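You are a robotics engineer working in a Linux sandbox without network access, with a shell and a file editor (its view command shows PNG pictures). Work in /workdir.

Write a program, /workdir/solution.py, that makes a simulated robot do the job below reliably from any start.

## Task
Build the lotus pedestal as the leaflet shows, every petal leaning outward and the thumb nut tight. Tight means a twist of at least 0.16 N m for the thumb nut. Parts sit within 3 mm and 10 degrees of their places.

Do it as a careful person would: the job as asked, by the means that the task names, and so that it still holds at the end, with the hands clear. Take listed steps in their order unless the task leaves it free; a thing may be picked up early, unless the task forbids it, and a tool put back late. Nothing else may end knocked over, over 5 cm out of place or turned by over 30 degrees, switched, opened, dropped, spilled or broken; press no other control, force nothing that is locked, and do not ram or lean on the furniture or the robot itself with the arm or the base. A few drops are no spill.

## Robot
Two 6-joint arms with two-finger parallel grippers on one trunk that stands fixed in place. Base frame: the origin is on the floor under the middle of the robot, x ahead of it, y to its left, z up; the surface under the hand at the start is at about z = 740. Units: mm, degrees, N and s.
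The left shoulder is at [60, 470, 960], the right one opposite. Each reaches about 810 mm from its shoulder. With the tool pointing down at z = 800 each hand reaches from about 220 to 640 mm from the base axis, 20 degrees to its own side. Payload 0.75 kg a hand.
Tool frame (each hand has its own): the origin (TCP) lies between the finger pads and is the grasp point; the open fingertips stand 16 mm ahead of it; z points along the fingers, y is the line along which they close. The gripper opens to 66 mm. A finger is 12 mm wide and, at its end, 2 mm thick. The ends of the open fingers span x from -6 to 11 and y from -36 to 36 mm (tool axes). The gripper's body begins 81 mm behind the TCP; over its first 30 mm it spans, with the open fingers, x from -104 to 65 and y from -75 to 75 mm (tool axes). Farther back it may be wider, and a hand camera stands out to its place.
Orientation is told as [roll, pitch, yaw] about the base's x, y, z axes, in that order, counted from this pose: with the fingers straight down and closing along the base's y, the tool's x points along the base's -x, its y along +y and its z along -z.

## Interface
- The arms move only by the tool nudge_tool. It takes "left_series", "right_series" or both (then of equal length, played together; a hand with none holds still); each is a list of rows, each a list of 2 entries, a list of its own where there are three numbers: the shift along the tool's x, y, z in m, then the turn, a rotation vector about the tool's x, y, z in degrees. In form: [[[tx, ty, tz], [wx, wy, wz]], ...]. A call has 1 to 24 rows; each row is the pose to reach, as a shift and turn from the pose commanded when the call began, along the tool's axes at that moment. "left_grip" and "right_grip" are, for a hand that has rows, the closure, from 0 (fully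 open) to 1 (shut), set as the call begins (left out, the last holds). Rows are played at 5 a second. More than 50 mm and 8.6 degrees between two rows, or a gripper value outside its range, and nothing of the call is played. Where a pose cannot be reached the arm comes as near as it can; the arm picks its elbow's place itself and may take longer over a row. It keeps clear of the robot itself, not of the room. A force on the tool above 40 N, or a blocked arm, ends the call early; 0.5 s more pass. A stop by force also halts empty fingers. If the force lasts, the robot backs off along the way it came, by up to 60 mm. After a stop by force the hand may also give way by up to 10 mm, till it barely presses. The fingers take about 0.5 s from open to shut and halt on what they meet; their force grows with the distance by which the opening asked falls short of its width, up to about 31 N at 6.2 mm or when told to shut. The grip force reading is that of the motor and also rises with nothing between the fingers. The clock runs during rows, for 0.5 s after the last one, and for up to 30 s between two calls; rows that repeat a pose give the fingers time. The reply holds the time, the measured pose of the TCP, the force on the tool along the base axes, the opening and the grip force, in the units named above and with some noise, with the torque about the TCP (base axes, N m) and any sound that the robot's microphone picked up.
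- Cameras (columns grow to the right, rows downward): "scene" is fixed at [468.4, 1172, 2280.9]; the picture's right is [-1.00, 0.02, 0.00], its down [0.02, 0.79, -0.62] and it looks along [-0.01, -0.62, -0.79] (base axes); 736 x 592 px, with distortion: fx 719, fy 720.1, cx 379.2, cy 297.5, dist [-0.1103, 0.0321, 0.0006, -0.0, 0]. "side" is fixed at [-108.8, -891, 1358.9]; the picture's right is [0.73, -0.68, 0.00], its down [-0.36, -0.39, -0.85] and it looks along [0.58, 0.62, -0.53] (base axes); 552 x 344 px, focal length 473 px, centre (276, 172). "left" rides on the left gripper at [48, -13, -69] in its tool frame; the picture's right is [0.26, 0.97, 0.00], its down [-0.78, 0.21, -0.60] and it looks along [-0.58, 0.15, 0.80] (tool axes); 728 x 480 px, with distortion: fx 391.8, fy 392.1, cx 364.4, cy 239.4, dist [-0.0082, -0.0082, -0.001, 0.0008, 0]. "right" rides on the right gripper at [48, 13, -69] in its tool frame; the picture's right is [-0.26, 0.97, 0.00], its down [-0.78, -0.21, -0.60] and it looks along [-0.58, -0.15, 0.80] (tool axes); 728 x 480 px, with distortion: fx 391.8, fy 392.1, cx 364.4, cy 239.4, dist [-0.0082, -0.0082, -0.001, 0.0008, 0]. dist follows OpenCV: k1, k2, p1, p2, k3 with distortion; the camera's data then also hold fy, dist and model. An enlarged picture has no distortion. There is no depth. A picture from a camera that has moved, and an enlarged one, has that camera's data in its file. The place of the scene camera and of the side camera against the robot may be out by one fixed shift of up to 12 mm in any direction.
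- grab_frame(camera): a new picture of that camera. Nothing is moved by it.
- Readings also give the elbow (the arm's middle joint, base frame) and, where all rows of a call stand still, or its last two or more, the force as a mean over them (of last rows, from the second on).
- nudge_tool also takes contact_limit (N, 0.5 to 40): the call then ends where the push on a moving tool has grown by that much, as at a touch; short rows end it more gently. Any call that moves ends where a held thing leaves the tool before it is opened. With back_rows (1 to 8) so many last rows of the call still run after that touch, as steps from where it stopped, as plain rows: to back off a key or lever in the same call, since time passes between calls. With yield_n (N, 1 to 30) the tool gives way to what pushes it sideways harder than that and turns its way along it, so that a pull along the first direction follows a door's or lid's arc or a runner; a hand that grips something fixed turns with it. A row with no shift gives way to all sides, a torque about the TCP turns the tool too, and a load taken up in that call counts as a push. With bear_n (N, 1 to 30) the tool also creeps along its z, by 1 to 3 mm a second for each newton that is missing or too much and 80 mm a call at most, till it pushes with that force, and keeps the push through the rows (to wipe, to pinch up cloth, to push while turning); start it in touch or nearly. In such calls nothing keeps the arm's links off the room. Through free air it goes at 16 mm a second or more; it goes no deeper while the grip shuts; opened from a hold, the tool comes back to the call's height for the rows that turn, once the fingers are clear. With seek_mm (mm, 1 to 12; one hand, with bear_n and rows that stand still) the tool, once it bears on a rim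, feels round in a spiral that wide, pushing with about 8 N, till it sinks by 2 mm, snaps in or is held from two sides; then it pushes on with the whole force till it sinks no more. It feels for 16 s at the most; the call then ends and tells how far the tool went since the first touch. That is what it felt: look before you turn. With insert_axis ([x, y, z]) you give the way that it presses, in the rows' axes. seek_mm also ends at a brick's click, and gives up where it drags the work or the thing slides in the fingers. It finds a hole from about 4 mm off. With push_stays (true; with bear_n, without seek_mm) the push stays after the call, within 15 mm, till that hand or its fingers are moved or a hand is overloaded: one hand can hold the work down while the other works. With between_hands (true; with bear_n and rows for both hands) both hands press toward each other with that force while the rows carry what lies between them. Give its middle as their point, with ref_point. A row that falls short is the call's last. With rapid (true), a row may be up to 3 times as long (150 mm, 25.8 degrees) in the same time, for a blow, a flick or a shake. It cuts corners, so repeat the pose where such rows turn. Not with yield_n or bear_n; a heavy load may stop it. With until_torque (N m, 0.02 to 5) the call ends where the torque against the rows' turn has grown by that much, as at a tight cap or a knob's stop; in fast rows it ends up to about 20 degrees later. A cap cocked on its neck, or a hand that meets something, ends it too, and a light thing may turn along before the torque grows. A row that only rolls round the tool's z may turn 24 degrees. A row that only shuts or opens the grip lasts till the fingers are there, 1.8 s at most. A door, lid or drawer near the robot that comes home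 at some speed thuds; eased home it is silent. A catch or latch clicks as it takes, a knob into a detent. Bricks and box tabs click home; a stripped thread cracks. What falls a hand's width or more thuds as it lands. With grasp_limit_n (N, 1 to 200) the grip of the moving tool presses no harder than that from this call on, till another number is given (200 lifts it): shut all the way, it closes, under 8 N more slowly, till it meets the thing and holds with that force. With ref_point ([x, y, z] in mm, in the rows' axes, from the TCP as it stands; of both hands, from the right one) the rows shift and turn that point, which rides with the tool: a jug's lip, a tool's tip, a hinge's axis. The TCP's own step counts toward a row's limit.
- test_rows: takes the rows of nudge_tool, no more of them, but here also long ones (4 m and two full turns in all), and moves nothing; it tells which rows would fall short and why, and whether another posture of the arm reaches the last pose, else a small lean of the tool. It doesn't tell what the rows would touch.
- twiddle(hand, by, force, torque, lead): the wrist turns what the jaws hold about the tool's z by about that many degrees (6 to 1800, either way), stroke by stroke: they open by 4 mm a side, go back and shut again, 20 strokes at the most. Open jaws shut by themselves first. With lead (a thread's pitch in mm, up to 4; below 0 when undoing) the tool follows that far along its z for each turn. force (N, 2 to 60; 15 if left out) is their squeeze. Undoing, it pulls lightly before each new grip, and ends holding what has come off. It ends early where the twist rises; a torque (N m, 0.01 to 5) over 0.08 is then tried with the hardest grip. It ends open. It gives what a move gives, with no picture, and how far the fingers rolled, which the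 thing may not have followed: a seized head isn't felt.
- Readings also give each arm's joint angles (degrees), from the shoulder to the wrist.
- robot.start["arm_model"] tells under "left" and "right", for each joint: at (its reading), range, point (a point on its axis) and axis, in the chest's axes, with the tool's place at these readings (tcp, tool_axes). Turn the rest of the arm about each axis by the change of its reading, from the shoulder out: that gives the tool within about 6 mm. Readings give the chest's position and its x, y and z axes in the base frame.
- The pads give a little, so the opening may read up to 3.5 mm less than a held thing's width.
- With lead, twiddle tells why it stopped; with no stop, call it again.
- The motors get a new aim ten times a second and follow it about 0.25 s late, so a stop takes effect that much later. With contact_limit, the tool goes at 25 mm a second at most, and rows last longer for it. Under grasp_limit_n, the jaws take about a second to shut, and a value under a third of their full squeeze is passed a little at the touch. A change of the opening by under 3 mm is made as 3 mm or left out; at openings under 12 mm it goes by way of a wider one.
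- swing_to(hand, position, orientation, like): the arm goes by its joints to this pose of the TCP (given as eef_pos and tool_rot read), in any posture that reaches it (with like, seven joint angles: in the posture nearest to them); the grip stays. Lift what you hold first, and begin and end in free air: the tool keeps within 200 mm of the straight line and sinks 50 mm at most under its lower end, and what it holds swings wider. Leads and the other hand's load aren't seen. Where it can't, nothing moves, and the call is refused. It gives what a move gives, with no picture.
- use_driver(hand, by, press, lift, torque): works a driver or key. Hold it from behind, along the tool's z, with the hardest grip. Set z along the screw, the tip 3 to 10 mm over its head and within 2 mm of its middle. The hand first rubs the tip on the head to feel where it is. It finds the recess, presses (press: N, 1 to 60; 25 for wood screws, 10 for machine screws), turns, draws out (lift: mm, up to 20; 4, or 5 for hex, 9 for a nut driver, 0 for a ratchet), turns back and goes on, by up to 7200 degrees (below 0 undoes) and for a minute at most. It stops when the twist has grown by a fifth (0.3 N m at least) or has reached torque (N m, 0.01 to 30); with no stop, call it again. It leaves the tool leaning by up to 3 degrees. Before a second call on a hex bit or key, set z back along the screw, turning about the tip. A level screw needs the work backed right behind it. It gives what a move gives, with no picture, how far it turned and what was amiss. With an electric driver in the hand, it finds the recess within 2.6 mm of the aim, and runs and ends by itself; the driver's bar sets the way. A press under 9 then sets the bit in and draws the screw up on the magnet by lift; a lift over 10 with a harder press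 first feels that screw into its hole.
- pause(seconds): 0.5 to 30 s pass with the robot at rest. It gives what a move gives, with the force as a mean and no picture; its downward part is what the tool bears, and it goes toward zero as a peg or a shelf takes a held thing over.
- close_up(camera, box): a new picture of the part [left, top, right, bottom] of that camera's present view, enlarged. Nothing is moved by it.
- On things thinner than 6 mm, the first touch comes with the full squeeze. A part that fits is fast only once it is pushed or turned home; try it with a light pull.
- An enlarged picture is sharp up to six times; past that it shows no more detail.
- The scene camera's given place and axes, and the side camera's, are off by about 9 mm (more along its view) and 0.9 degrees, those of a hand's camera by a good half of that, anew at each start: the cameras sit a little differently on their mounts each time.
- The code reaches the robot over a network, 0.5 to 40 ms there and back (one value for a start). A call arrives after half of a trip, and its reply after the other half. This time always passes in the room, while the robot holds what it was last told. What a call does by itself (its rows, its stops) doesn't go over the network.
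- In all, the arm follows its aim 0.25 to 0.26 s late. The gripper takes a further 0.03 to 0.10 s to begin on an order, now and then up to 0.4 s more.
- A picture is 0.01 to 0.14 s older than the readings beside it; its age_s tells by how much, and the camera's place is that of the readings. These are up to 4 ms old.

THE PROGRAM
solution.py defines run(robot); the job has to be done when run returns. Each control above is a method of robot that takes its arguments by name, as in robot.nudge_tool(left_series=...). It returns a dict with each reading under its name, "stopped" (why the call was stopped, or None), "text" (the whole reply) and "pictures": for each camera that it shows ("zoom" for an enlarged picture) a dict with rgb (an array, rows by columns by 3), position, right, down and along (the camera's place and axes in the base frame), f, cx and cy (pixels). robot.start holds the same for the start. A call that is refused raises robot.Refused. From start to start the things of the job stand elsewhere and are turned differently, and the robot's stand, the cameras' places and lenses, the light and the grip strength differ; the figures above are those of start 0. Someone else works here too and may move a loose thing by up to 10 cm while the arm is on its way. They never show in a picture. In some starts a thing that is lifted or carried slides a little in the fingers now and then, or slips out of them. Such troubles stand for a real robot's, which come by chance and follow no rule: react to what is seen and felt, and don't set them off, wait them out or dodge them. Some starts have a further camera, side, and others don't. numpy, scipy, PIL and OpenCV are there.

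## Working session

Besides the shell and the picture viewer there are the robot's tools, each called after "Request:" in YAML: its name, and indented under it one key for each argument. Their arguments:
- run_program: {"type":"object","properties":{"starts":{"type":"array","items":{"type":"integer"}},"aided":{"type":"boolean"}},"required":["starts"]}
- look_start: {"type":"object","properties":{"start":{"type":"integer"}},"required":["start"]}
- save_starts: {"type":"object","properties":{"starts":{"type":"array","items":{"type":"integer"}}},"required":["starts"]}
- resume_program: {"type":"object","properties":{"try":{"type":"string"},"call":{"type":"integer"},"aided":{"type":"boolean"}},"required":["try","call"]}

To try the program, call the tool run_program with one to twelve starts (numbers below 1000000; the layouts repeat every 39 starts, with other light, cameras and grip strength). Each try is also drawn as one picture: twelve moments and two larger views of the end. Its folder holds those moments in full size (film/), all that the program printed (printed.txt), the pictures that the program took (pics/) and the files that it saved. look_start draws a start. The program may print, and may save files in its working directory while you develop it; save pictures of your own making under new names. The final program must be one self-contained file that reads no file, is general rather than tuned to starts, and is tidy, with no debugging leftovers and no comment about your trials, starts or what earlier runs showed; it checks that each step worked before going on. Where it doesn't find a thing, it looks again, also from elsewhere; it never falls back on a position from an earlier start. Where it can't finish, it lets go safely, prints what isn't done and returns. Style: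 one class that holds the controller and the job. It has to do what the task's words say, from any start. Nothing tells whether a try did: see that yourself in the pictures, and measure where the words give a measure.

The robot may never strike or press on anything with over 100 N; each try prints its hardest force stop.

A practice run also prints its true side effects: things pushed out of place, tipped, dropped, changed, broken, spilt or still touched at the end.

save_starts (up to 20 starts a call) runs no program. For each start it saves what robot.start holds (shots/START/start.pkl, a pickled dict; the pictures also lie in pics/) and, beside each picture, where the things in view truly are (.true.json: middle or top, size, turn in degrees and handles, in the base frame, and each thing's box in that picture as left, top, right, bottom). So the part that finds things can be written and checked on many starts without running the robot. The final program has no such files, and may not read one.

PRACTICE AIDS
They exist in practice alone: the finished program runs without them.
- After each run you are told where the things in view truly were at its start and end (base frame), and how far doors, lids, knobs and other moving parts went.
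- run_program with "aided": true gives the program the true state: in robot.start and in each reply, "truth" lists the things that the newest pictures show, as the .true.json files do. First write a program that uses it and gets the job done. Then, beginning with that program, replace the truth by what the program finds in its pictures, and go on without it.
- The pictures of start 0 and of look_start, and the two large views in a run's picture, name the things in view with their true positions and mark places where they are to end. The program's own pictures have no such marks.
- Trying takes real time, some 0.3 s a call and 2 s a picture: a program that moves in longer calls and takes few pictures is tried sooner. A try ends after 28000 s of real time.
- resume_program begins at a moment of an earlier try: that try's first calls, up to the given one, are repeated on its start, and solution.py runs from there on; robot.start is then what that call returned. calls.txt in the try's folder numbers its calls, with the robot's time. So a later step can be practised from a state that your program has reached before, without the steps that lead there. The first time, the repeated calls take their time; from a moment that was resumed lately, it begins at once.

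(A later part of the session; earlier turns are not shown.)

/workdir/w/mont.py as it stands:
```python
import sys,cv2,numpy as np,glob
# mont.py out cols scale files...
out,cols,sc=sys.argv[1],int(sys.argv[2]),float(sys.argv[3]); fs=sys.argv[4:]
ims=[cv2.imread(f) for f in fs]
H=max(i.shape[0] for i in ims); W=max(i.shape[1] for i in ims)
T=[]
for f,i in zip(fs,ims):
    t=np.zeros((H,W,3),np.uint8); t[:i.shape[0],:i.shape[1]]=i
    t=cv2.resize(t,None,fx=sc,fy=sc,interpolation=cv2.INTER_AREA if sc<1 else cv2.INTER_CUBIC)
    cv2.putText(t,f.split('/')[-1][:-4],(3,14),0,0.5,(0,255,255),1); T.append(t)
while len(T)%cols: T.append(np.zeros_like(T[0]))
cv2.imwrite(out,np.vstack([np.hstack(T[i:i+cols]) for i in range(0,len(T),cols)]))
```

```bash
cd /workdir; cat src/k_petal.py w/tail.py w/x3.py w/build.sh w/dev.py
```

```text
    # ------------------------------------------------------------ petals

    def petal_seats(self, kind):
        """The seats on the base of the slots that are still free."""
        seats = [self.built(kind.ring)[0].seat @ slot for slot in kind.ring.slots]
        return [seat for seat in seats if all(norm((seat - petal.seat)[:3, 3]) > 12 for petal in self.built(kind))]

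    def slotting(self, arm, kind, hold):
        """The best free slot for a petal so held, or None."""
        options = []
        for seat in self.petal_seats(kind):
            aside = wrap(bearing((self.base.pose @ seat)[:2, 0]) - self.azimuth_of(arm, self.base.pose[:3, 3]))
            options.append(Record(cost=(aside / 45) ** 2 + aside * arm.side / -60, seat=seat,
                                  pose=shift(Z * 34) @ self.base.pose @ seat @ inverse(hold)))
        obstacles = self.obstacles()
        return next((option for option in self.ranked(arm, options) if option.cost < 3
                     and self.room_for(arm, [shift(-Z * 34) @ option.pose], 20, obstacles) > 0), None)

    def face_slot_to(self, arm, kind):
        """Turns the base, if need be, until a free slot faces the arm."""
        for _ in range(3):
            if self.slotting(arm, kind, face_hold(kind, 0, 0)) and self.slotting(arm, kind, face_hold(kind, 0, 180)):
                return
            toward = self.azimuth_of(arm, self.base_place())
            asides = np.array([wrap(bearing((self.base.pose @ seat)[:2, 0]) - toward) for seat in self.petal_seats(kind)])
            yaws = np.arange(-150, 151, 5)
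            worth = [np.clip(1.6 - (wrap(asides + yaw) / 40) ** 2, 0, 1.2).sum() - abs(yaw) / 400 for yaw in yaws]
            self.arrange_base(yaws[np.argmax(worth)])
        need(False, "no slot can be brought within reach")

    def receiving(self, arm, kind, hold, width):
        """The face grasps by which the other hand can take a petal that the arm holds so."""
        giver = self.hand_bodies(arm.side, inverse(hold), width) + self.hand_bodies(arm.side, inverse(hold), width + 10)[1:]
        clear = []
        for grasp in face_grasps(kind):
            taker = [body for back in (0, 30) for body in
                     self.hand_bodies(-arm.side, inverse(grasp.hold) @ shift(-Z * back), grasp.width + 2 * grasp.spare)]
            gap = self.clearance(taker, giver, 12, table=False)
            if gap > 3.5:
                grasp.cost += (1 - gap / 12) ** 2
                clear.append(grasp)
        return clear

    def plan_petal_grasp(self, arm, thing):
        """By its faces if the petal stands free; else by its rims, best so that it can be handed over."""
        kind = thing.kind
        grasps = [grasp for _, grasp in zip(range(4), self.clear_grasps(arm, thing, face_grasps(kind))) if grasp.room > 1.5]
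        if not grasps:
            seen = set()
            for grasp in self.clear_grasps(arm, thing, rim_grasps(kind), 600):
                if grasp.style not in seen and len(seen) < 12:
                    seen.add(grasp.style)
                    grasp.cost += min([taking.cost for taking in self.receiving(arm, kind, grasp.hold, grasp.width)], default=2.5)
                    grasps.append(grasp)
                elif len(seen) == 12:
                    break
        return min(grasps, key=lambda grasp: grasp.cost, default=None)

    def meeting(self, arm):
        """Where the arm holds its petal out, and the grasp with which the other hand takes it; or None."""
        load, taker, obstacles = arm.load, self.other(arm), self.obstacles()
        grasps = self.receiving(arm, load.kind, load.hold, load.width)
        front = carry(self.table, [-self.table_size[0], 0, 0])[0]
        options = []
        for place in ([front + x, self.base.pose[1, 3] + y * arm.side, z] for x in (80, 140) for y, z in ((130, 990), (40, 1040), (170, 930))):
            for grasp in grasps:
                for aside, rise, roll in np.ndindex(5, 4, 8):
                    pointing = heading(self.azimuth_of(taker, place) + 130 + 25 * aside, -5 - 20 * rise)
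                    pose = frame(place, pointing, Z) @ turn(Z * 45 * roll)
                    giving = self.reach(arm, pose @ grasp.hold @ inverse(load.hold))
                    if giving is not None:
                        cost = grasp.cost + self.strain(arm, giving) + (place[2] - 930) / 400
                        options.append(Record(cost=cost + np.abs(giving - self.joints(arm)).max() / 400, pose=pose, grasp=grasp, giving=giving))
        for option in self.ranked(taker, options)[:150]:
            poses = [option.pose @ shift(-Z * back) for back in (0, 30, 62)]
            offer = tool_of(arm.side, option.giving)
            forearm = self.arm_bodies(arm, option.giving)[3:4]
            if (self.room_for(arm, [offer, offer @ shift(-Z * 55)], 66, obstacles, 20) >= 20
                    and self.room_for(taker, poses, 30, obstacles + forearm, 20) >= 20
                    and self.slotting(taker, load.kind, option.grasp.hold)):
                return offer, option.grasp
        return None

    def hand_over(self, arm):
        """Passes a petal, held by its rims, to the other hand, which takes it by its faces."""
        load, taker, kind = arm.load, self.other(arm), arm.load.kind
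        meeting = self.meeting(arm)
        if meeting is None:
            return self.lay_down(arm)
        offer, grasp = meeting
        if not self.travel(arm, offer):
            need(self.park(taker) and self.travel(arm, offer), "no way to the other hand")
        need(arm.load, f"the {kind.name} slipped")
        opening = grasp.width + 2 * grasp.spare
        need(self.travel(taker, self.tool(arm) @ load.hold @ inverse(grasp.hold) @ shift(-Z * 62), width=opening),
             "no way to the other hand")
        view = self.look(arm, corners_of(kind, self.tool(arm) @ load.hold))
        need(self.measure_load(arm, [view], [2, 2, 2, 4, 4, 4]) > 0.5, f"the {kind.name} isn't seen in the jaws")
        pose = self.tool(arm) @ load.hold @ inverse(grasp.hold)
        need(self.glide(taker, pose @ shift(-Z * 45)) and self.glide(taker, pose, 14), "the hands don't meet")
        self.settle(taker, pose, tolerance=1.0, tries=2)
        self.look(arm, corners_of(kind, self.tool(arm) @ load.hold))
        if not 0.3 * grasp.width < self.grip(taker, 0) < grasp.width + 3:
            self.let_go(taker, opening)
            need(False, f"the other hand missed the {kind.name}")
        taker.load = Record(kind=kind, hold=grasp.hold, width=taker.width, by_faces=True)
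        self.let_go(arm, load.width + 12)
        need(taker.load, f"the {kind.name} slipped")
        self.grip(arm, 66)
        self.measure_load(taker, [self.look(arm, corners_of(kind, self.tool(taker) @ grasp.hold))], [3, 3, 3, 7, 7, 7])

    def slot_views(self, watcher, kind, seat, hover):
        """Two close views of a slot and the tenon over it, from well apart."""
        slot = self.base.pose @ seat
        points = np.vstack([carry(slot, rectangle(6.5, 11, 0.5)), carry(hover, rectangle(7, 14, -TENON)),
                            carry(hover, rectangle(9, 19, 2))])
        shown = np.vstack([corners_of(kind, hover), corners_of(kind.ring, self.built(kind.ring)[0].pose)])
        toward, views = self.azimuth_of(watcher, slot[:3, 3]), []
        for _ in range(2):
            taken = [view.pose[:3, 3] - slot[:3, 3] for view in views]
            wishes = [(abs(rise - 35) / 50 + distance / 120
                       + sum(max(60 - angle_between(eye * [1, 1, 0], heading(toward + aside)), 0) / 12 for eye in taken)
                       + (not taken) * (abs(aside) < 30) * 0.4,
                       toward + aside, rise, distance)
                      for aside in range(-75, 91, 15) for rise in (22, 35, 50) for distance in (170, 220)]
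            views += filter(None, [self.look_at(watcher, points, wishes, frame_points=shown)])
        return need(views, "can't get a look at the slot")

    def insert(self, arm):
        """Sets the petal that the arm holds by its faces into a slot, while the other hand watches."""
        load, watcher, kind = arm.load, self.other(arm), arm.load.kind
        self.locate_base(watcher, self.watch(watcher))
        if not self.slotting(arm, kind, load.hold):
            self.face_slot_to(arm, kind)
        way = need(self.slotting(arm, kind, load.hold), "no slot is within reach")
        need(self.travel(arm, way.pose), "no way to the slot")
        need(arm.load, f"the {kind.name} slipped")
        self.glide(arm, shift(-Z * 13) @ way.pose)
        views = self.slot_views(watcher, kind, way.seat, self.tool(arm) @ load.hold)
        seat = self.sight_slot(views, arm, way.seat)
        seated = self.base.pose @ seat @ inverse(load.hold)
        tenon = carry(load.hold, -Z * TENON)
        self.glide(arm, shift(Z * (TENON + 3)) @ seated, 10)
        self.settle(arm, shift(Z * (TENON + 3)) @ seated, tenon, 0.7, 4)
        short = self.lower(arm, seated, 5, (1.3, 2.3))
        need(arm.load, f"the {kind.name} slipped")
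        view = self.look(watcher, np.vstack([corners_of(kind, self.base.pose @ seat), corners_of(kind.ring, self.built(kind.ring)[0].pose)]))
        self.true_view(view, self.built(BASE, kind.ring, *PETALS), [(kind.shape, self.tool(arm) @ load.hold)])
        support = self.measure_load(arm, [view], [2, 2, 2, 4, 4, 4])
        left = (inverse(self.base.pose @ seat) @ self.tool(arm) @ load.hold)[:3, 3]
        if (left[2] > 4 or norm(left[:2]) > 4) if support > 0.5 else short > 3:
            self.glide(arm, shift(Z * 30) @ seated, 10, free=False)
            need(False, f"the {kind.name} missed its slot")
        self.let_go(arm, load.width + 16)
        self.confirm_petal(watcher, kind, seat)

    def sight_slot(self, views, arm, seat):
        """Measures the ring's turn on the post, and the held petal against it; the slot's seat as it is seen."""
        load = arm.load
        ring, held = self.built(load.kind.ring)[0], [(load.kind.shape, self.tool(arm) @ load.hold)]
        seen = [self.true_view(view, self.built(), held) for view in views]
        need(max(seen) > 0.5, "the base isn't where it was")
        found = fit_across(views, ring.kind, ring.pose, [0.4, 0.4, 0.4, 0.3, 0.3, 2.5], self.shapes([ring]) + held, 3)
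        play = turn(Z * wrap(bearing(found.pose[:2, 0]) - bearing(ring.pose[:2, 0])))
        for thing in self.built(ring.kind, load.kind):
            thing.seat = play @ thing.seat
        self.put_base(self.base.pose)
        for view in views:
            self.true_view(view, self.built(BASE, ring.kind, load.kind), held)
        need(self.measure_load(arm, views, [3, 3, 3, 5, 5, 5]) > 0.5, f"the {load.kind.name} isn't seen in the jaws")
        return play @ seat

    def confirm_petal(self, watcher, kind, seat):
        """Takes a petal for built in, if the watching hand sees it down in its slot."""
        pose = self.base.pose @ seat @ turn(Y * 3)
        view = self.look(watcher, corners_of(kind, pose), 35)
        self.true_view(view, self.built(), [(kind.shape, pose)])
        found = fit_across([view], kind, pose, [1, 1, 3, 2, 4, 2], self.shapes())
        need(found.support > 0.5 and found.pose[2, 3] - pose[2, 3] < 3.5, f"the {kind.name} isn't down in its slot")
        self.add(found, seat @ turn(Y * turn_of(inverse(self.base.pose @ seat) @ found.pose)[1]))
        self.put_base(self.base.pose)



# ======================= development harness
import pickle, time, sys, os, traceback
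exec(open('/workdir/w/draw.py').read())
class Spy:
    def __init__(s,robot): s.r=robot; s.start=robot.start; s.Refused=robot.Refused; s.log=[]; s.n=0; s.last=robot.start; s.truth=robot.start.get('truth'); s.t0=time.time()
    def __getattr__(s,name):
        def call(**kw):
            if name not in('grab_frame','close_up'): flush_snaps()
            s.n+=1; r=getattr(s.r,name)(**kw); e={k:v for k,v in r.items() if k not in('pictures','truth')}; e['call']=name; e['n']=s.n
            e['kw']={k:(v if 'series' not in k else len(v)) for k,v in kw.items()}; s.log.append(e)
            if 'time_s' in r: s.last=r
            if 'truth' in r: s.truth=r['truth']
            if r.get('stopped'): note('STOPPED',name,r['stopped'])
            for line in r.get('text','').split('\n'):
                if 'sound' in line or 'heard' in line: note('SOUND',line)
            return r
        return call
LOG=open('log.txt','w'); SPY=None; VIEWS=[]; PENDING=[]; B=None; STACKN=[]; KINDS={k.name:k for k in [BASE,LEAFLET,*RACKS,*LOOSE]}
def short(x):
    if isinstance(x,(float,np.floating)): return f'{x:.2f}'
    if isinstance(x,np.ndarray): return short(np.r_[x[:3,3],turn_of(x)]) if x.shape==(4,4) else '['+' '.join(f'{v:.1f}' for v in x.ravel()[:8])+']'
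    if isinstance(x,Record):
        if hasattr(x,'smooth'): return f'view{getattr(x,"n","")}'
        if hasattr(x,'name'): return x.name
        if hasattr(x,'kind') and hasattr(x,'pose'): return f'{getattr(x.kind,"name","")}@{short(x.pose[:3,3])}'
        return '{'+' '.join(f'{k}={short(v)}' for k,v in vars(x).items() if k in('style','cost','room','drop','width','opening'))+'}'
    if isinstance(x,(list,tuple)): return '('+','.join(short(v) for v in x[:6])+')'
    return str(x)
def note(*a):
    print(f"[{SPY.n} {SPY.last['time_s']:.0f}s]"+' '*len(STACKN),*[short(x) for x in a],file=LOG,flush=True)
def world(b):
    return dict(things=[(t.kind.name,t.pose,t.seat) for t in b.things],loads={s:(a.load.kind.name,a.load.hold,a.load.width,a.load.by_faces) for s,a in b.arms.items() if a.load},table=b.table,table_size=b.table_size,
                arms={s:{k:v for k,v in vars(a).items() if k not in('lens','load')} for s,a in b.arms.items()})
def flush_snaps():
    while PENDING:
        v,V=PENDING.pop(0); V['world']=world(B); V['true_pose']=v.pose
        if v.smooth is None or B.table is None: continue
        bodies=B.shapes()+[(a.load.kind.shape,B.tool(a)@a.load.hold) for a in B.arms.values() if a.load]
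        cv2.imwrite(f'd{v.n:04d}.jpg',label(draw(v,bodies),f'{v.n} {V["tag"]}'),[1,80])
_look=LotusBuilder.look
def look(self,arm,*a,**k):
    v=_look(self,arm,*a,**k); v.n=SPY.n
    V=dict(n=SPY.n,side=arm.side,read=arm.read,pose=v.pose,reported=v.reported,f=v.f,middle=v.middle,tools={s:self.tool(x) for s,x in self.arms.items()},widths={s:x.width for s,x in self.arms.items()},truth=SPY.truth,tag=STACKN[-1] if STACKN else None,before=world(self))
    VIEWS.append(V); PENDING.append((v,V))
    return v
LotusBuilder.look=look
_play=LotusBuilder.play
def play(self,aims,*a,**k):
    r=_play(self,aims,*a,**k); SPY.log[-1]['aim']={s:a.aim.copy() for s,a in self.arms.items()}; SPY.log[-1]['read']={s:a.read.copy() for s,a in self.arms.items()}; SPY.log[-1]['tag']=STACKN[-1] if STACKN else None
    return r
LotusBuilder.play=play
def traced(name,enter):
    f=getattr(LotusBuilder,name)
    def g(self,*a,**k):
        if enter: note('>',name,*a[:3]); STACKN.append(name)
        t0=time.process_time(); h=[x.load.hold for x in a[:1] if name=='measure_load' and x.load]
        try: r=f(self,*a,**k)
        except Exception as e:
            if not getattr(e,'told',0): note('!!',name,repr(e)); e.told=1; flush_snaps()
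            raise
        finally:
            if enter: STACKN.pop()
        dt=time.process_time()-t0
        if not enter: note(name,*[x for x in a[:1] if isinstance(x,Record)],'->',r,*([step_between(h[0],a[0].load.hold)] if h and a[0].load else []),*([f'cpu {dt:.0f}'] if dt>3 else []))
        return r
    setattr(LotusBuilder,name,g)
for n in 'calibrate survey search_for inspect take lay_down drag put_on_post confirm_seated arrange_base shift_base hand_over insert confirm_petal screw_on fetch locate_base'.split():
    if hasattr(LotusBuilder,n): traced(n,True)
for n in 'plan_hub_grasp plan_petal_grasp measure_load true_view lower settle grip meeting add identify_afresh'.split(): traced(n,False)
_advance=LotusBuilder.advance; CHECK={}
def advance(self,kind):
    CHECK[SPY.n]=world(self); dump(self)
    return _advance(self,kind)
LotusBuilder.advance=advance
def dump(b):
    pickle.dump(SPY.log,open('log.pkl','wb')); pickle.dump(dict(views=VIEWS,checks=CHECK,cal={s:(a.offsets,a.mount) for s,a in b.arms.items()}),open('views.pkl','wb'))
def restore(b,W):
    b.things=[Record(kind=KINDS[n],pose=p,seat=s,failures=0) for n,p,s in W['things']]; b.base=b.all_of(BASE)[0]; b.table,b.table_size=W['table'],W['table_size']
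    b.fixtures=[(WALL_SOLID,b.table),(PLATFORM_SOLID,np.eye(4))]
    for s,a in b.arms.items():
        vars(a).update(W['arms'][s]); l=W['loads'].get(s); a.load=l and Record(kind=KINDS[l[0]],hold=l[1],width=l[2],by_faces=l[3])
def run(robot):
    global SPY,B
    SPY=Spy(robot); B=b=LotusBuilder(SPY)
    try: experiment(b)
    except RuntimeError as e: print('gave up:',e)
    except Exception: print(traceback.format_exc()[-500:]); note(traceback.format_exc())
    flush_snaps(); dump(b)
    print('built',len(b.built())-1,'calls',SPY.n,'sim',SPY.last['time_s'],'real',round(time.time()-SPY.t0),'cpu',round(time.process_time()))
PATIENCE=5
def experiment(b):
    b.look_around()
    for kind in (SKIRT,BEAD,PLATE,WIDE_RING): b.fit_all(kind)
    b.arrange_base()
#!/bin/bash
# build.sh experiment.py
cd /workdir; cat src/[a-z]_*.py w/tail.py $1 > solution.py; python3 -m py_compile solution.py
import sys,json,pickle,glob,time,os
for f in sorted(glob.glob('/workdir/src/[a-z]_*.py')): pass
exec(compile(''.join(open(f).read() for f in sorted(glob.glob('/workdir/src/[a-z]_*.py'))),'/workdir/w/all.py','exec'))
open('/workdir/w/all.py','w').write(''.join(open(f).read() for f in sorted(glob.glob('/workdir/src/[a-z]_*.py'))))
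exec(open('/workdir/w/draw.py').read())
def loadview(path):
    j=json.load(open(path[:-4]+'.json')); j['rgb']=cv2.imread(path)[:,:,::-1].copy()
    v=make_view(j); v.path=path
    return v
def runpics(d):
    L=pickle.load(open(d+'/log.pkl','rb')); ps=[p for p in sorted(glob.glob(d+'/pics/*.png')) if '/000_' not in p]
    out=[]; st={}
    for r in L:
        if 'left_eef_pos' in r: st=r
        else: out.append((r,ps[len(out)],st))
    return out
def fitdims(make,par,sig,items,tint=None,rounds=(10,6,4,4,3),slack=(8,8,8,3,3,5),extra=None):
    """joint fit of shape parameters and poses; items=[view,pose,others]"""
    par=np.array(par,float); p0=par.copy(); sig=np.array(sig,float); n=len(par)
    E=[it[1].copy() for it in items]
    for reach in rounds:
        D=[]; cache={}
        for it in items:
            v,pose,oth=it[:3]; key=tuple(it[3:])
            if key not in cache:
                S=make(par,*key); cache[key]=S,[(make(par+np.eye(n)[k]*0.01,*key).points-S.points)/0.01 for k in range(n)]
            S,dV=cache[key]
            m=edge_points(v,S,pose,oth,most=600); e,t=m.edges,m.part
            if len(t)<3: D.append((np.zeros((1,4)),np.zeros((1,4)),np.zeros((1,6)),np.zeros((1,n)))); continue
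            off,w=edges_across(v,m,reach,tint); J=pixel_rates(v,m,pose[:3,3])
            Jp=np.array([(((d[e[:,0]]*(1-t)+d[e[:,1]]*t)@pose[:3,:3].T)*J[:,:3]).sum(1) for d in dV]).T
            D.append((off,w,J,Jp))
        x=np.zeros(n+6*len(items))
        for sg in np.geomspace(reach/2,max(reach/6,0.7),7):
            H=np.zeros((len(x),len(x))); g=np.zeros(len(x)); sup=[]
            H[:n,:n]=np.diag(1/sig**2); g[:n]=-(par+x[:n]-p0)/sig**2
            if extra is not None:
                r0=extra(par+x[:n]); A=np.array([(extra(par+x[:n]+np.eye(n)[k]*0.01)-r0)/0.01 for k in range(n)]).T
                H[:n,:n]+=A.T@A; g[:n]-=A.T@r0
            for i,(off,w,J,Jp) in enumerate(D):
                idx=np.r_[0:n,n+6*i:n+6*i+6]; A=np.c_[Jp,J]
                miss=off-(A@x[idx])[:,None]; b=w*np.exp(-.5*(miss/sg)**2); sup.append((np.minimum(2*w,1)*np.exp(-.5*(miss/1.2)**2)).max(1).mean()); b/=b.sum(1,keepdims=True)+0.15
                tr=0.3/max(sg,1)**2
                H[np.ix_(idx,idx)]+=tr*(A.T*b.sum(1))@A; g[idx]+=tr*A.T@(b*miss).sum(1)
                k=idx[n:]; P=1/np.array(slack,float)**2; H[k,k]+=P; g[k]-=P*(step_between(E[i],items[i][1])+x[k])
            x+=np.linalg.solve(H,g)
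        par+=x[:n]
        for i,it in enumerate(items): it[1]=moved(it[1],x[n+6*i:n+6*i+6])
    return par,np.sqrt(np.diag(np.linalg.inv(H))[:n]),np.array(sup)
def runviews(d,tag=None):
    D=pickle.load(open(d+'/views.pkl','rb')); byn={r['n']:p for r,p,st in runpics(d)}; out=[]
    for V in D['views']:
        if tag and V['tag']!=tag and not (isinstance(tag,tuple) and V['tag'] in tag): continue
        v=loadview(byn[V['n']]); v.pose=V['pose']; v.n=V['n']; v.side=V['side']; v.V=V; v.read=V['read']
        v.covers=[(FINGER_COVERS[sg],V['tools'][s]@shift(Y*sg*V['widths'][s]/2)) for s in (v.side,-v.side) for sg in (1,-1)]+[(PALM_COVERS[-v.side],V['tools'][-v.side])]
        out.append(v)
    return out
def ortho(views,z=740,x=(150,850),y=(-800,800),res=1.0):
    xs=np.arange(x[1],x[0],-res); ys=np.arange(y[1],y[0],-res); G=np.dstack([*np.meshgrid(xs,ys,indexing='ij'),np.full((len(xs),len(ys)),z)])
    out=np.zeros(G.shape,np.uint8); best=np.full(G.shape[:2],-1.0)
    for v in views:
        p=project(v,G); m=np.full(v.size[::-1],255,np.uint8)
        for s,P in v.covers[:2]: cv2.fillConvexPoly(m,cv2.convexHull(np.clip(project(v,carry(P,s.points)),-5000,5000).astype(np.int32)),0)
        ok=cv2.remap(m,p.astype(np.float32),None,0)>0; d=v.pose[:3,3]-G; q=d[...,2]/np.linalg.norm(d,axis=2)*ok
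        im=cv2.remap(bgr(v),p.astype(np.float32),None,1); k=(q>best)&ok; out[k]=im[k]; best[k]=q[k]
    for yy in range(y[0],y[1],100): cv2.line(out,(int((y[1]-yy)/res),0),(int((y[1]-yy)/res),8),(0,255,255)); cv2.putText(out,str(yy),(int((y[1]-yy)/res),20),0,.4,(0,255,255))
    for xx in range(x[0]+50,x[1],100): cv2.line(out,(0,int((x[1]-xx)/res)),(8,int((x[1]-xx)/res)),(0,255,255)); cv2.putText(out,str(xx),(10,int((x[1]-xx)/res)),0,.4,(0,255,255))
    return out
```

Request:
run_program:
  starts: [0,1,2,3]
  aided: true

```text
start 0: the program ran to its end; ended at 231 s after 153 calls; force stops 0; side effects: lotus plate is still touched; picture: runs/012_start0/film.png
truly, at the start (base frame, mm): pedestal base middle [421.0, -49.0, 844.0], turned 85.0 degrees; petal skirt middle [459.0, 117.0, 755.0], turned -80.0 degrees; ribbed bead middle [318.0, 150.0, 751.0], turned -112.0 degrees; flower plate middle [428.0, -215.0, 748.0], turned -106.0 degrees; wide petal ring middle [460.0, -337.0, 754.0], turned 94.0 degrees; narrow petal ring middle [389.0, 254.0, 753.0], turned 179.0 degrees; stamen collar middle [325.0, -241.0, 746.0], turned -163.0 degrees; seed pod middle [642.0, -602.0, 757.0], turned -84.0 degrees; large petal middle [717.0, 190.0, 746.0], turned -80.0 degrees; large petal middle [727.0, 291.0, 773.0], turned 22.0 degrees; large petal middle [385.0, 415.0, 746.0], turned 79.0 degrees; large petal middle [492.0, 269.0, 746.0], turned -12.0 degrees; large petal middle [720.0, 379.0, 746.0], turned -79.0 degrees; large petal middle [507.0, 475.0, 746.0], turned 54.0 degrees; small petal middle [597.0, -334.0, 777.0], turned -172.0 degrees; small petal middle [461.0, -551.0, 746.0], turned -101.0 degrees
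truly, at the end (base frame, mm): pedestal base middle [421.0, -49.0, 844.0], turned 85.0 degrees; petal skirt middle [421.0, -49.0, 781.0], turned -125.0 degrees; ribbed bead middle [421.0, -49.0, 807.0], turned -178.0 degrees; flower plate middle [420.0, -47.0, 969.0], turned -107.0 degrees; wide petal ring middle [460.0, -337.0, 754.0], turned 94.0 degrees; narrow petal ring middle [389.0, 254.0, 753.0], turned 179.0 degrees; stamen collar middle [325.0, -241.0, 746.0], turned -163.0 degrees; seed pod middle [642.0, -602.0, 757.0], turned -84.0 degrees; large petal middle [717.0, 190.0, 746.0], turned -80.0 degrees; large petal middle [727.0, 291.0, 773.0], turned 22.0 degrees; large petal middle [385.0, 415.0, 746.0], turned 79.0 degrees; large petal middle [492.0, 269.0, 746.0], turned -12.0 degrees; large petal middle [720.0, 379.0, 746.0], turned -79.0 degrees; large petal middle [507.0, 475.0, 746.0], turned 54.0 degrees; small petal middle [597.0, -334.0, 777.0], turned -172.0 degrees; small petal middle [461.0, -551.0, 746.0], turned -101.0 degrees
gave up: the flower plate isn't seen in the jaws
built 2 calls 153 sim 231.4 real 401 cpu 40

start 1: the program ran to its end; ended at 255 s after 148 calls; force stops 0; side effects: none; picture: runs/012_start1/film.png
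truly, at the start (base frame, mm): pedestal base middle [390.0, 21.0, 844.0], turned -82.0 degrees; petal skirt middle [469.0, 263.0, 755.0], turned 95.0 degrees; ribbed bead middle [345.0, 282.0, 751.0], turned -124.0 degrees; flower plate middle [471.0, -141.0, 748.0], turned -89.0 degrees; wide petal ring middle [452.0, -293.0, 754.0], turned -88.0 degrees; narrow petal ring middle [361.0, 182.0, 753.0], turned 175.0 degrees; stamen collar middle [399.0, -430.0, 746.0], turned -173.0 degrees; seed pod middle [541.0, -507.0, 757.0], turned 174.0 degrees; large petal middle [721.0, 389.0, 746.0], turned -83.0 degrees; large petal middle [566.0, 538.0, 746.0], turned 13.0 degrees; large petal middle [385.0, 414.0, 746.0], turned 27.0 degrees; large petal middle [466.0, 401.0, 746.0], turned -94.0 degrees; large petal middle [707.0, 307.0, 746.0], turned 80.0 degrees; large petal middle [377.0, 509.0, 746.0], turned -97.0 degrees; small petal middle [528.0, -264.0, 746.0], turned 105.0 degrees; small petal middle [368.0, -209.0, 746.0], turned -104.0 degrees
truly, at the end (base frame, mm): pedestal base middle [391.0, 20.0, 844.0], turned -82.0 degrees; petal skirt middle [391.0, 20.0, 781.0], turned 93.0 degrees; ribbed bead middle [391.0, 20.0, 807.0], turned -72.0 degrees; flower plate middle [471.0, -141.0, 748.0], turned -89.0 degrees; wide petal ring middle [452.0, -293.0, 754.0], turned -88.0 degrees; narrow petal ring middle [361.0, 182.0, 753.0], turned 175.0 degrees; stamen collar middle [399.0, -430.0, 746.0], turned -173.0 degrees; seed pod middle [541.0, -507.0, 757.0], turned 174.0 degrees; large petal middle [721.0, 389.0, 746.0], turned -83.0 degrees; large petal middle [566.0, 538.0, 746.0], turned 13.0 degrees; large petal middle [385.0, 414.0, 746.0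], turned 27.0 degrees; large petal middle [466.0, 401.0, 746.0], turned -94.0 degrees; large petal middle [707.0, 307.0, 746.0], turned 80.0 degrees; large petal middle [377.0, 509.0, 746.0], turned -97.0 degrees; small petal middle [528.0, -264.0, 746.0], turned 105.0 degrees; small petal middle [368.0, -209.0, 746.0], turned -104.0 degrees
gave up: the flower plate isn't where it was
built 2 calls 148 sim 255.2 real 448 cpu 89

start 2: the program ran to its end; ended at 261 s after 146 calls; force stops 0; side effects: none; picture: runs/012_start2/film.png
truly, at the start (base frame, mm): pedestal base middle [400.0, -90.0, 844.0], turned -60.0 degrees; petal skirt middle [400.0, 85.0, 755.0], turned -90.0 degrees; ribbed bead middle [404.0, 204.0, 751.0], turned 157.0 degrees; flower plate middle [400.0, -267.0, 748.0], turned -82.0 degrees; wide petal ring middle [415.0, -382.0, 754.0], turned -92.0 degrees; narrow petal ring middle [290.0, 133.0, 753.0], turned -77.0 degrees; stamen collar middle [300.0, -360.0, 746.0], turned -40.0 degrees; seed pod middle [587.0, -589.0, 757.0], turned 107.0 degrees; large petal middle [530.0, 429.0, 746.0], turned 0.0 degrees; large petal middle [662.0, 222.0, 746.0], turned -101.0 degrees; large petal middle [524.0, 174.0, 781.0], turned 180.0 degrees; large petal middle [461.0, 323.0, 746.0], turned 8.0 degrees; large petal middle [664.0, 305.0, 746.0], turned -144.0 degrees; large petal middle [350.0, 380.0, 746.0], turned -124.0 degrees; small petal middle [310.0, -516.0, 746.0], turned 18.0 degrees; small petal middle [444.0, -535.0, 746.0], turned 24.0 degrees
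truly, at the end (base frame, mm): pedestal base middle [402.0, -92.0, 844.0], turned -60.0 degrees; petal skirt middle [404.0, -93.0, 781.0], turned -137.0 degrees; ribbed bead middle [403.0, -92.0, 807.0], turned 63.0 degrees; flower plate middle [400.0, -267.0, 748.0], turned -82.0 degrees; wide petal ring middle [415.0, -382.0, 754.0], turned -92.0 degrees; narrow petal ring middle [290.0, 133.0, 753.0], turned -77.0 degrees; stamen collar middle [300.0, -360.0, 746.0], turned -40.0 degrees; seed pod middle [587.0, -589.0, 757.0], turned 107.0 degrees; large petal middle [530.0, 429.0, 746.0], turned 0.0 degrees; large petal middle [662.0, 222.0, 746.0], turned -101.0 degrees; large petal middle [524.0, 174.0, 781.0], turned 180.0 degrees; large petal middle [461.0, 323.0, 746.0], turned 8.0 degrees; large petal middle [664.0, 305.0, 746.0], turned -144.0 degrees; large petal middle [350.0, 380.0, 746.0], turned -124.0 degrees; small petal middle [310.0, -516.0, 746.0], turned 18.0 degrees; small petal middle [444.0, -535.0, 746.0], turned 24.0 degrees
gave up: the flower plate isn't where it was
built 2 calls 146 sim 261.1 real 418 cpu 51

start 3: the program ran to its end; ended at 166 s after 94 calls; force stops 0; side effects: none; picture: runs/012_start3/film.png
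truly, at the start (base frame, mm): pedestal base middle [368.0, 69.0, 844.0], turned 72.0 degrees; petal skirt middle [313.0, 301.0, 755.0], turned 88.0 degrees; ribbed bead middle [308.0, 444.0, 751.0], turned -25.0 degrees; flower plate middle [418.0, -106.0, 748.0], turned -92.0 degrees; wide petal ring middle [440.0, -299.0, 754.0], turned 176.0 degrees; narrow petal ring middle [432.0, 412.0, 753.0], turned 162.0 degrees; stamen collar middle [317.0, -127.0, 746.0], turned -140.0 degrees; seed pod middle [449.0, -419.0, 757.0], turned 155.0 degrees; large petal middle [507.0, 534.0, 746.0], turned -11.0 degrees; large petal middle [397.0, 595.0, 746.0], turned 89.0 degrees; large petal middle [413.0, 269.0, 746.0], turned 105.0 degrees; large petal middle [665.0, 502.0, 746.0], turned -49.0 degrees; large petal middle [665.0, 390.0, 746.0], turned -133.0 degrees; large petal middle [594.0, 324.0, 781.0], turned 180.0 degrees; small petal middle [361.0, -202.0, 746.0], turned 155.0 degrees; small petal middle [321.0, -456.0, 746.0], turned -150.0 degrees
truly, at the end (base frame, mm): pedestal base middle [368.0, 69.0, 844.0], turned 72.0 degrees; petal skirt middle [368.0, 68.0, 781.0], turned -29.0 degrees; ribbed bead middle [308.0, 444.0, 751.0], turned -25.0 degrees; flower plate middle [418.0, -106.0, 748.0], turned -92.0 degrees; wide petal ring middle [440.0, -299.0, 754.0], turned 176.0 degrees; narrow petal ring middle [432.0, 412.0, 753.0], turned 162.0 degrees; stamen collar middle [317.0, -127.0, 746.0], turned -140.0 degrees; seed pod middle [449.0, -419.0, 757.0], turned 155.0 degrees; large petal middle [507.0, 534.0, 746.0], turned -11.0 degrees; large petal middle [397.0, 595.0, 746.0], turned 89.0 degrees; large petal middle [413.0, 269.0,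 746.0], turned 105.0 degrees; large petal middle [665.0, 502.0, 746.0], turned -49.0 degrees; large petal middle [665.0, 390.0, 746.0], turned -133.0 degrees; large petal middle [594.0, 324.0, 781.0], turned 180.0 degrees; small petal middle [361.0, -202.0, 746.0], turned 155.0 degrees; small petal middle [321.0, -456.0, 746.0], turned -150.0 degrees
gave up: can't get a look at the ribbed bead
built 1 calls 94 sim 165.8 real 320 cpu 64
```

```bash
cd /workdir; cat runs/012_start0/log.txt | cut -c1-170 | grep -v " add " | head -120
```

```text
[0 0s] > calibrate
[35 66s] > survey right
[51 87s] > survey left
[68 113s] > fetch petal skirt
[68 113s]  > inspect left petal skirt@[458.2 116.6 737.8]
[70 140s]  plan_hub_grasp left -> {width=48 style=(52,0) cost=1.72 opening=62 room=10.00}
[70 140s]  > take left petal skirt@[461.5 117.7 739.3] {width=48 style=(52,0) cost=1.72 opening=62 room=10.00}
[74 147s]   settle left -> 1.16
[75 148s]   settle left -> 1.15
[76 149s]   grip left -> 46.50
[78 151s]   measure_load left -> 0.68 [0.4 0.7 -1.0 0.6 0.0 0.6]
[78 151s] > put_on_post left
[80 153s]  > locate_base right view80
[80 153s]  > locate_base right
[84 157s]  true_view view83 -> 0.76
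[84 157s]  true_view view84 -> 0.00
[84 157s]  measure_load left -> 0.71 [0.2 -0.2 0.2 -1.6 0.0 -1.4]
[88 161s]  settle left -> 1.16
[89 163s]  lower left -> -3.63
[90 166s]  lower left -> 0.80
[91 168s]  grip left -> 58.50
[92 169s]  > confirm_seated right petal skirt [0.0 0.0 26.0 0.0 0.0 -60.0]
[93 169s]   > locate_base right view93
[93 169s]   true_view view93 -> 0.73
[93 169s] > fetch ribbed bead
[93 169s]  > inspect left ribbed bead@[319.7 151.3 738.7]
[97 176s]   identify_afresh ribbed bead@[319.7 151.3 738.7] -> ribbed bead@[319.8 151.5 739.6]
[97 176s]  plan_hub_grasp left -> {width=53 style=(45,0) cost=1.43 opening=66 room=10.00}
[97 176s]  > take left ribbed bead@[319.8 151.5 739.6] {width=53 style=(45,0) cost=1.43 opening=66 room=10.00}
[101 185s]   settle left -> 1.15
[103 187s]   settle left -> 0.85
[104 188s]   grip left -> 52.80
[106 190s]   measure_load left -> 0.62 [-0.7 0.2 -1.9 -0.2 0.3 -0.8]
[106 190s] > put_on_post left
[108 191s]  > locate_base right view108
[108 191s]  > locate_base right
[112 195s]  true_view view111 -> 0.73
[112 195s]  true_view view112 -> 0.76
[112 195s]  measure_load left -> 0.82 [-0.0 0.0 0.4 1.0 0.0 1.3]
[113 196s]  settle left -> 0.68
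[114 198s]  lower left -> -2.04
[115 201s]  lower left -> 0.85
[116 202s]  grip left -> 64.70
[117 204s]  > confirm_seated right ribbed bead [0.0 0.0 56.0 0.0 0.0 -96.0]
[118 204s]   > locate_base right view118
[118 204s]   true_view view118 -> 0.76
[118 204s] > fetch flower plate
[118 204s]  > inspect right flower plate@[430.8 -216.2 741.2]
[120 206s]  plan_hub_grasp right -> {width=40 style=(25,0) cost=1.15 opening=54 room=10.00}
[120 206s]  > take right flower plate@[430.3 -214.8 741.1] {width=40 style=(25,0) cost=1.15 opening=54 room=10.00}
[125 213s]   settle right -> 0.88
[126 214s]   settle right -> 0.49
[127 215s]   grip right -> 38.20
[129 217s]   measure_load right -> 0.48 [0.0 0.0 0.0 0.0 0.0 0.0]
[129 217s] > put_on_post right
[131 220s]  > locate_base left view131
[131 220s]  > locate_base left
[135 223s]  true_view view134 -> 0.65
[135 223s]  true_view view135 -> 0.00
[135 223s]  measure_load right -> 0.48 [0.0 0.0 0.0 0.0 0.0 0.0]
[135 223s]  !! put_on_post RuntimeError("the flower plate isn't seen in the jaws")
[135 223s] > put_on_post right
[137 225s]  > locate_base left view137
[137 225s]  > locate_base left
[141 226s]  true_view view140 -> 0.66
[141 226s]  true_view view141 -> 0.00
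[141 226s]  measure_load right -> 0.49 [0.0 0.0 0.0 0.0 0.0 0.0]
[141 226s]  !! put_on_post RuntimeError("the flower plate isn't seen in the jaws")
[141 226s] > put_on_post right
[143 228s]  > locate_base left view143
[143 228s]  > locate_base left
[147 229s]  true_view view146 -> 0.65
[147 229s]  true_view view147 -> 0.00
[147 229s]  measure_load right -> 0.47 [0.0 0.0 0.0 0.0 0.0 0.0]
[147 229s]  !! put_on_post RuntimeError("the flower plate isn't seen in the jaws")
[147 229s] > put_on_post right
[149 230s]  > locate_base left view149
[149 230s]  > locate_base left
[153 231s]  true_view view152 -> 0.67
[153 231s]  true_view view153 -> 0.00
[153 231s]  measure_load right -> 0.46 [0.0 0.0 0.0 0.0 0.0 0.0]
[153 231s]  !! put_on_post RuntimeError("the flower plate isn't seen in the jaws")
```

View /workdir/runs/012_start0/film.png

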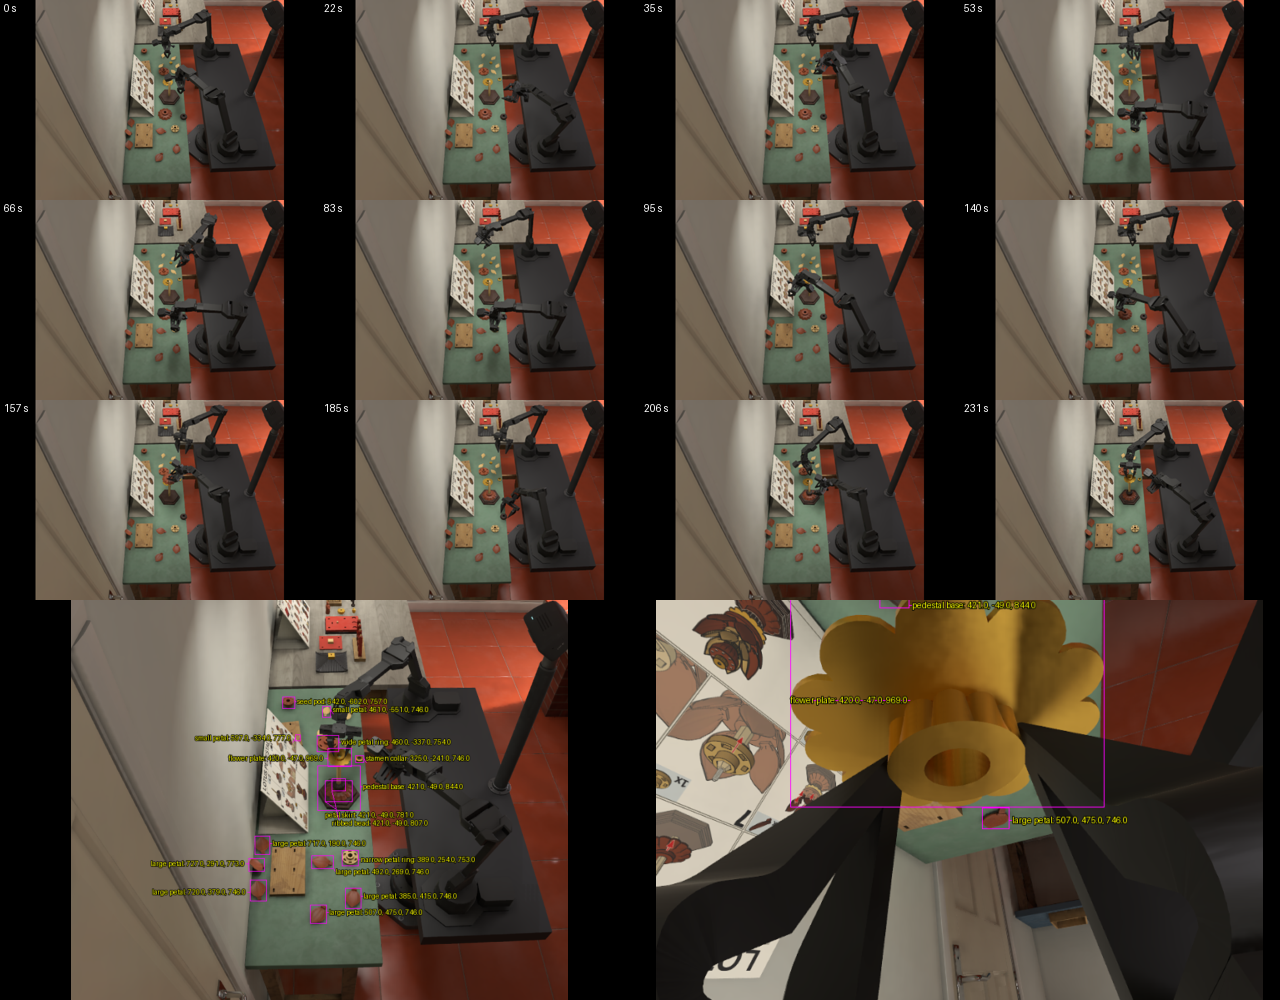

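```bash
cd /workdir/runs/012_start0; ls d*.jpg | tr '\n' ' '; python3 ../../w/mont.py /tmp/m.png 2 1 d0120.jpg d0122.jpg d0129.jpg d0134.jpg d0083.jpg d0084.jpg
```

```text
d0068.jpg d0070.jpg d0072.jpg d0078.jpg d0080.jpg d0081.jpg d0083.jpg d0084.jpg d0093.jpg d0095.jpg d0097.jpg d0100.jpg d0106.jpg d0108.jpg d0109.jpg d0111.jpg d0112.jpg d0118.jpg d0120.jpg d0122.jpg d0129.jpg d0131.jpg d0132.jpg d0134.jpg d0135.jpg d0137.jpg d0138.jpg d0140.jpg d0141.jpg d0143.jpg d0144.jpg d0146.jpg d0147.jpg d0149.jpg d0150.jpg d0152.jpg d0153.jpg 
```

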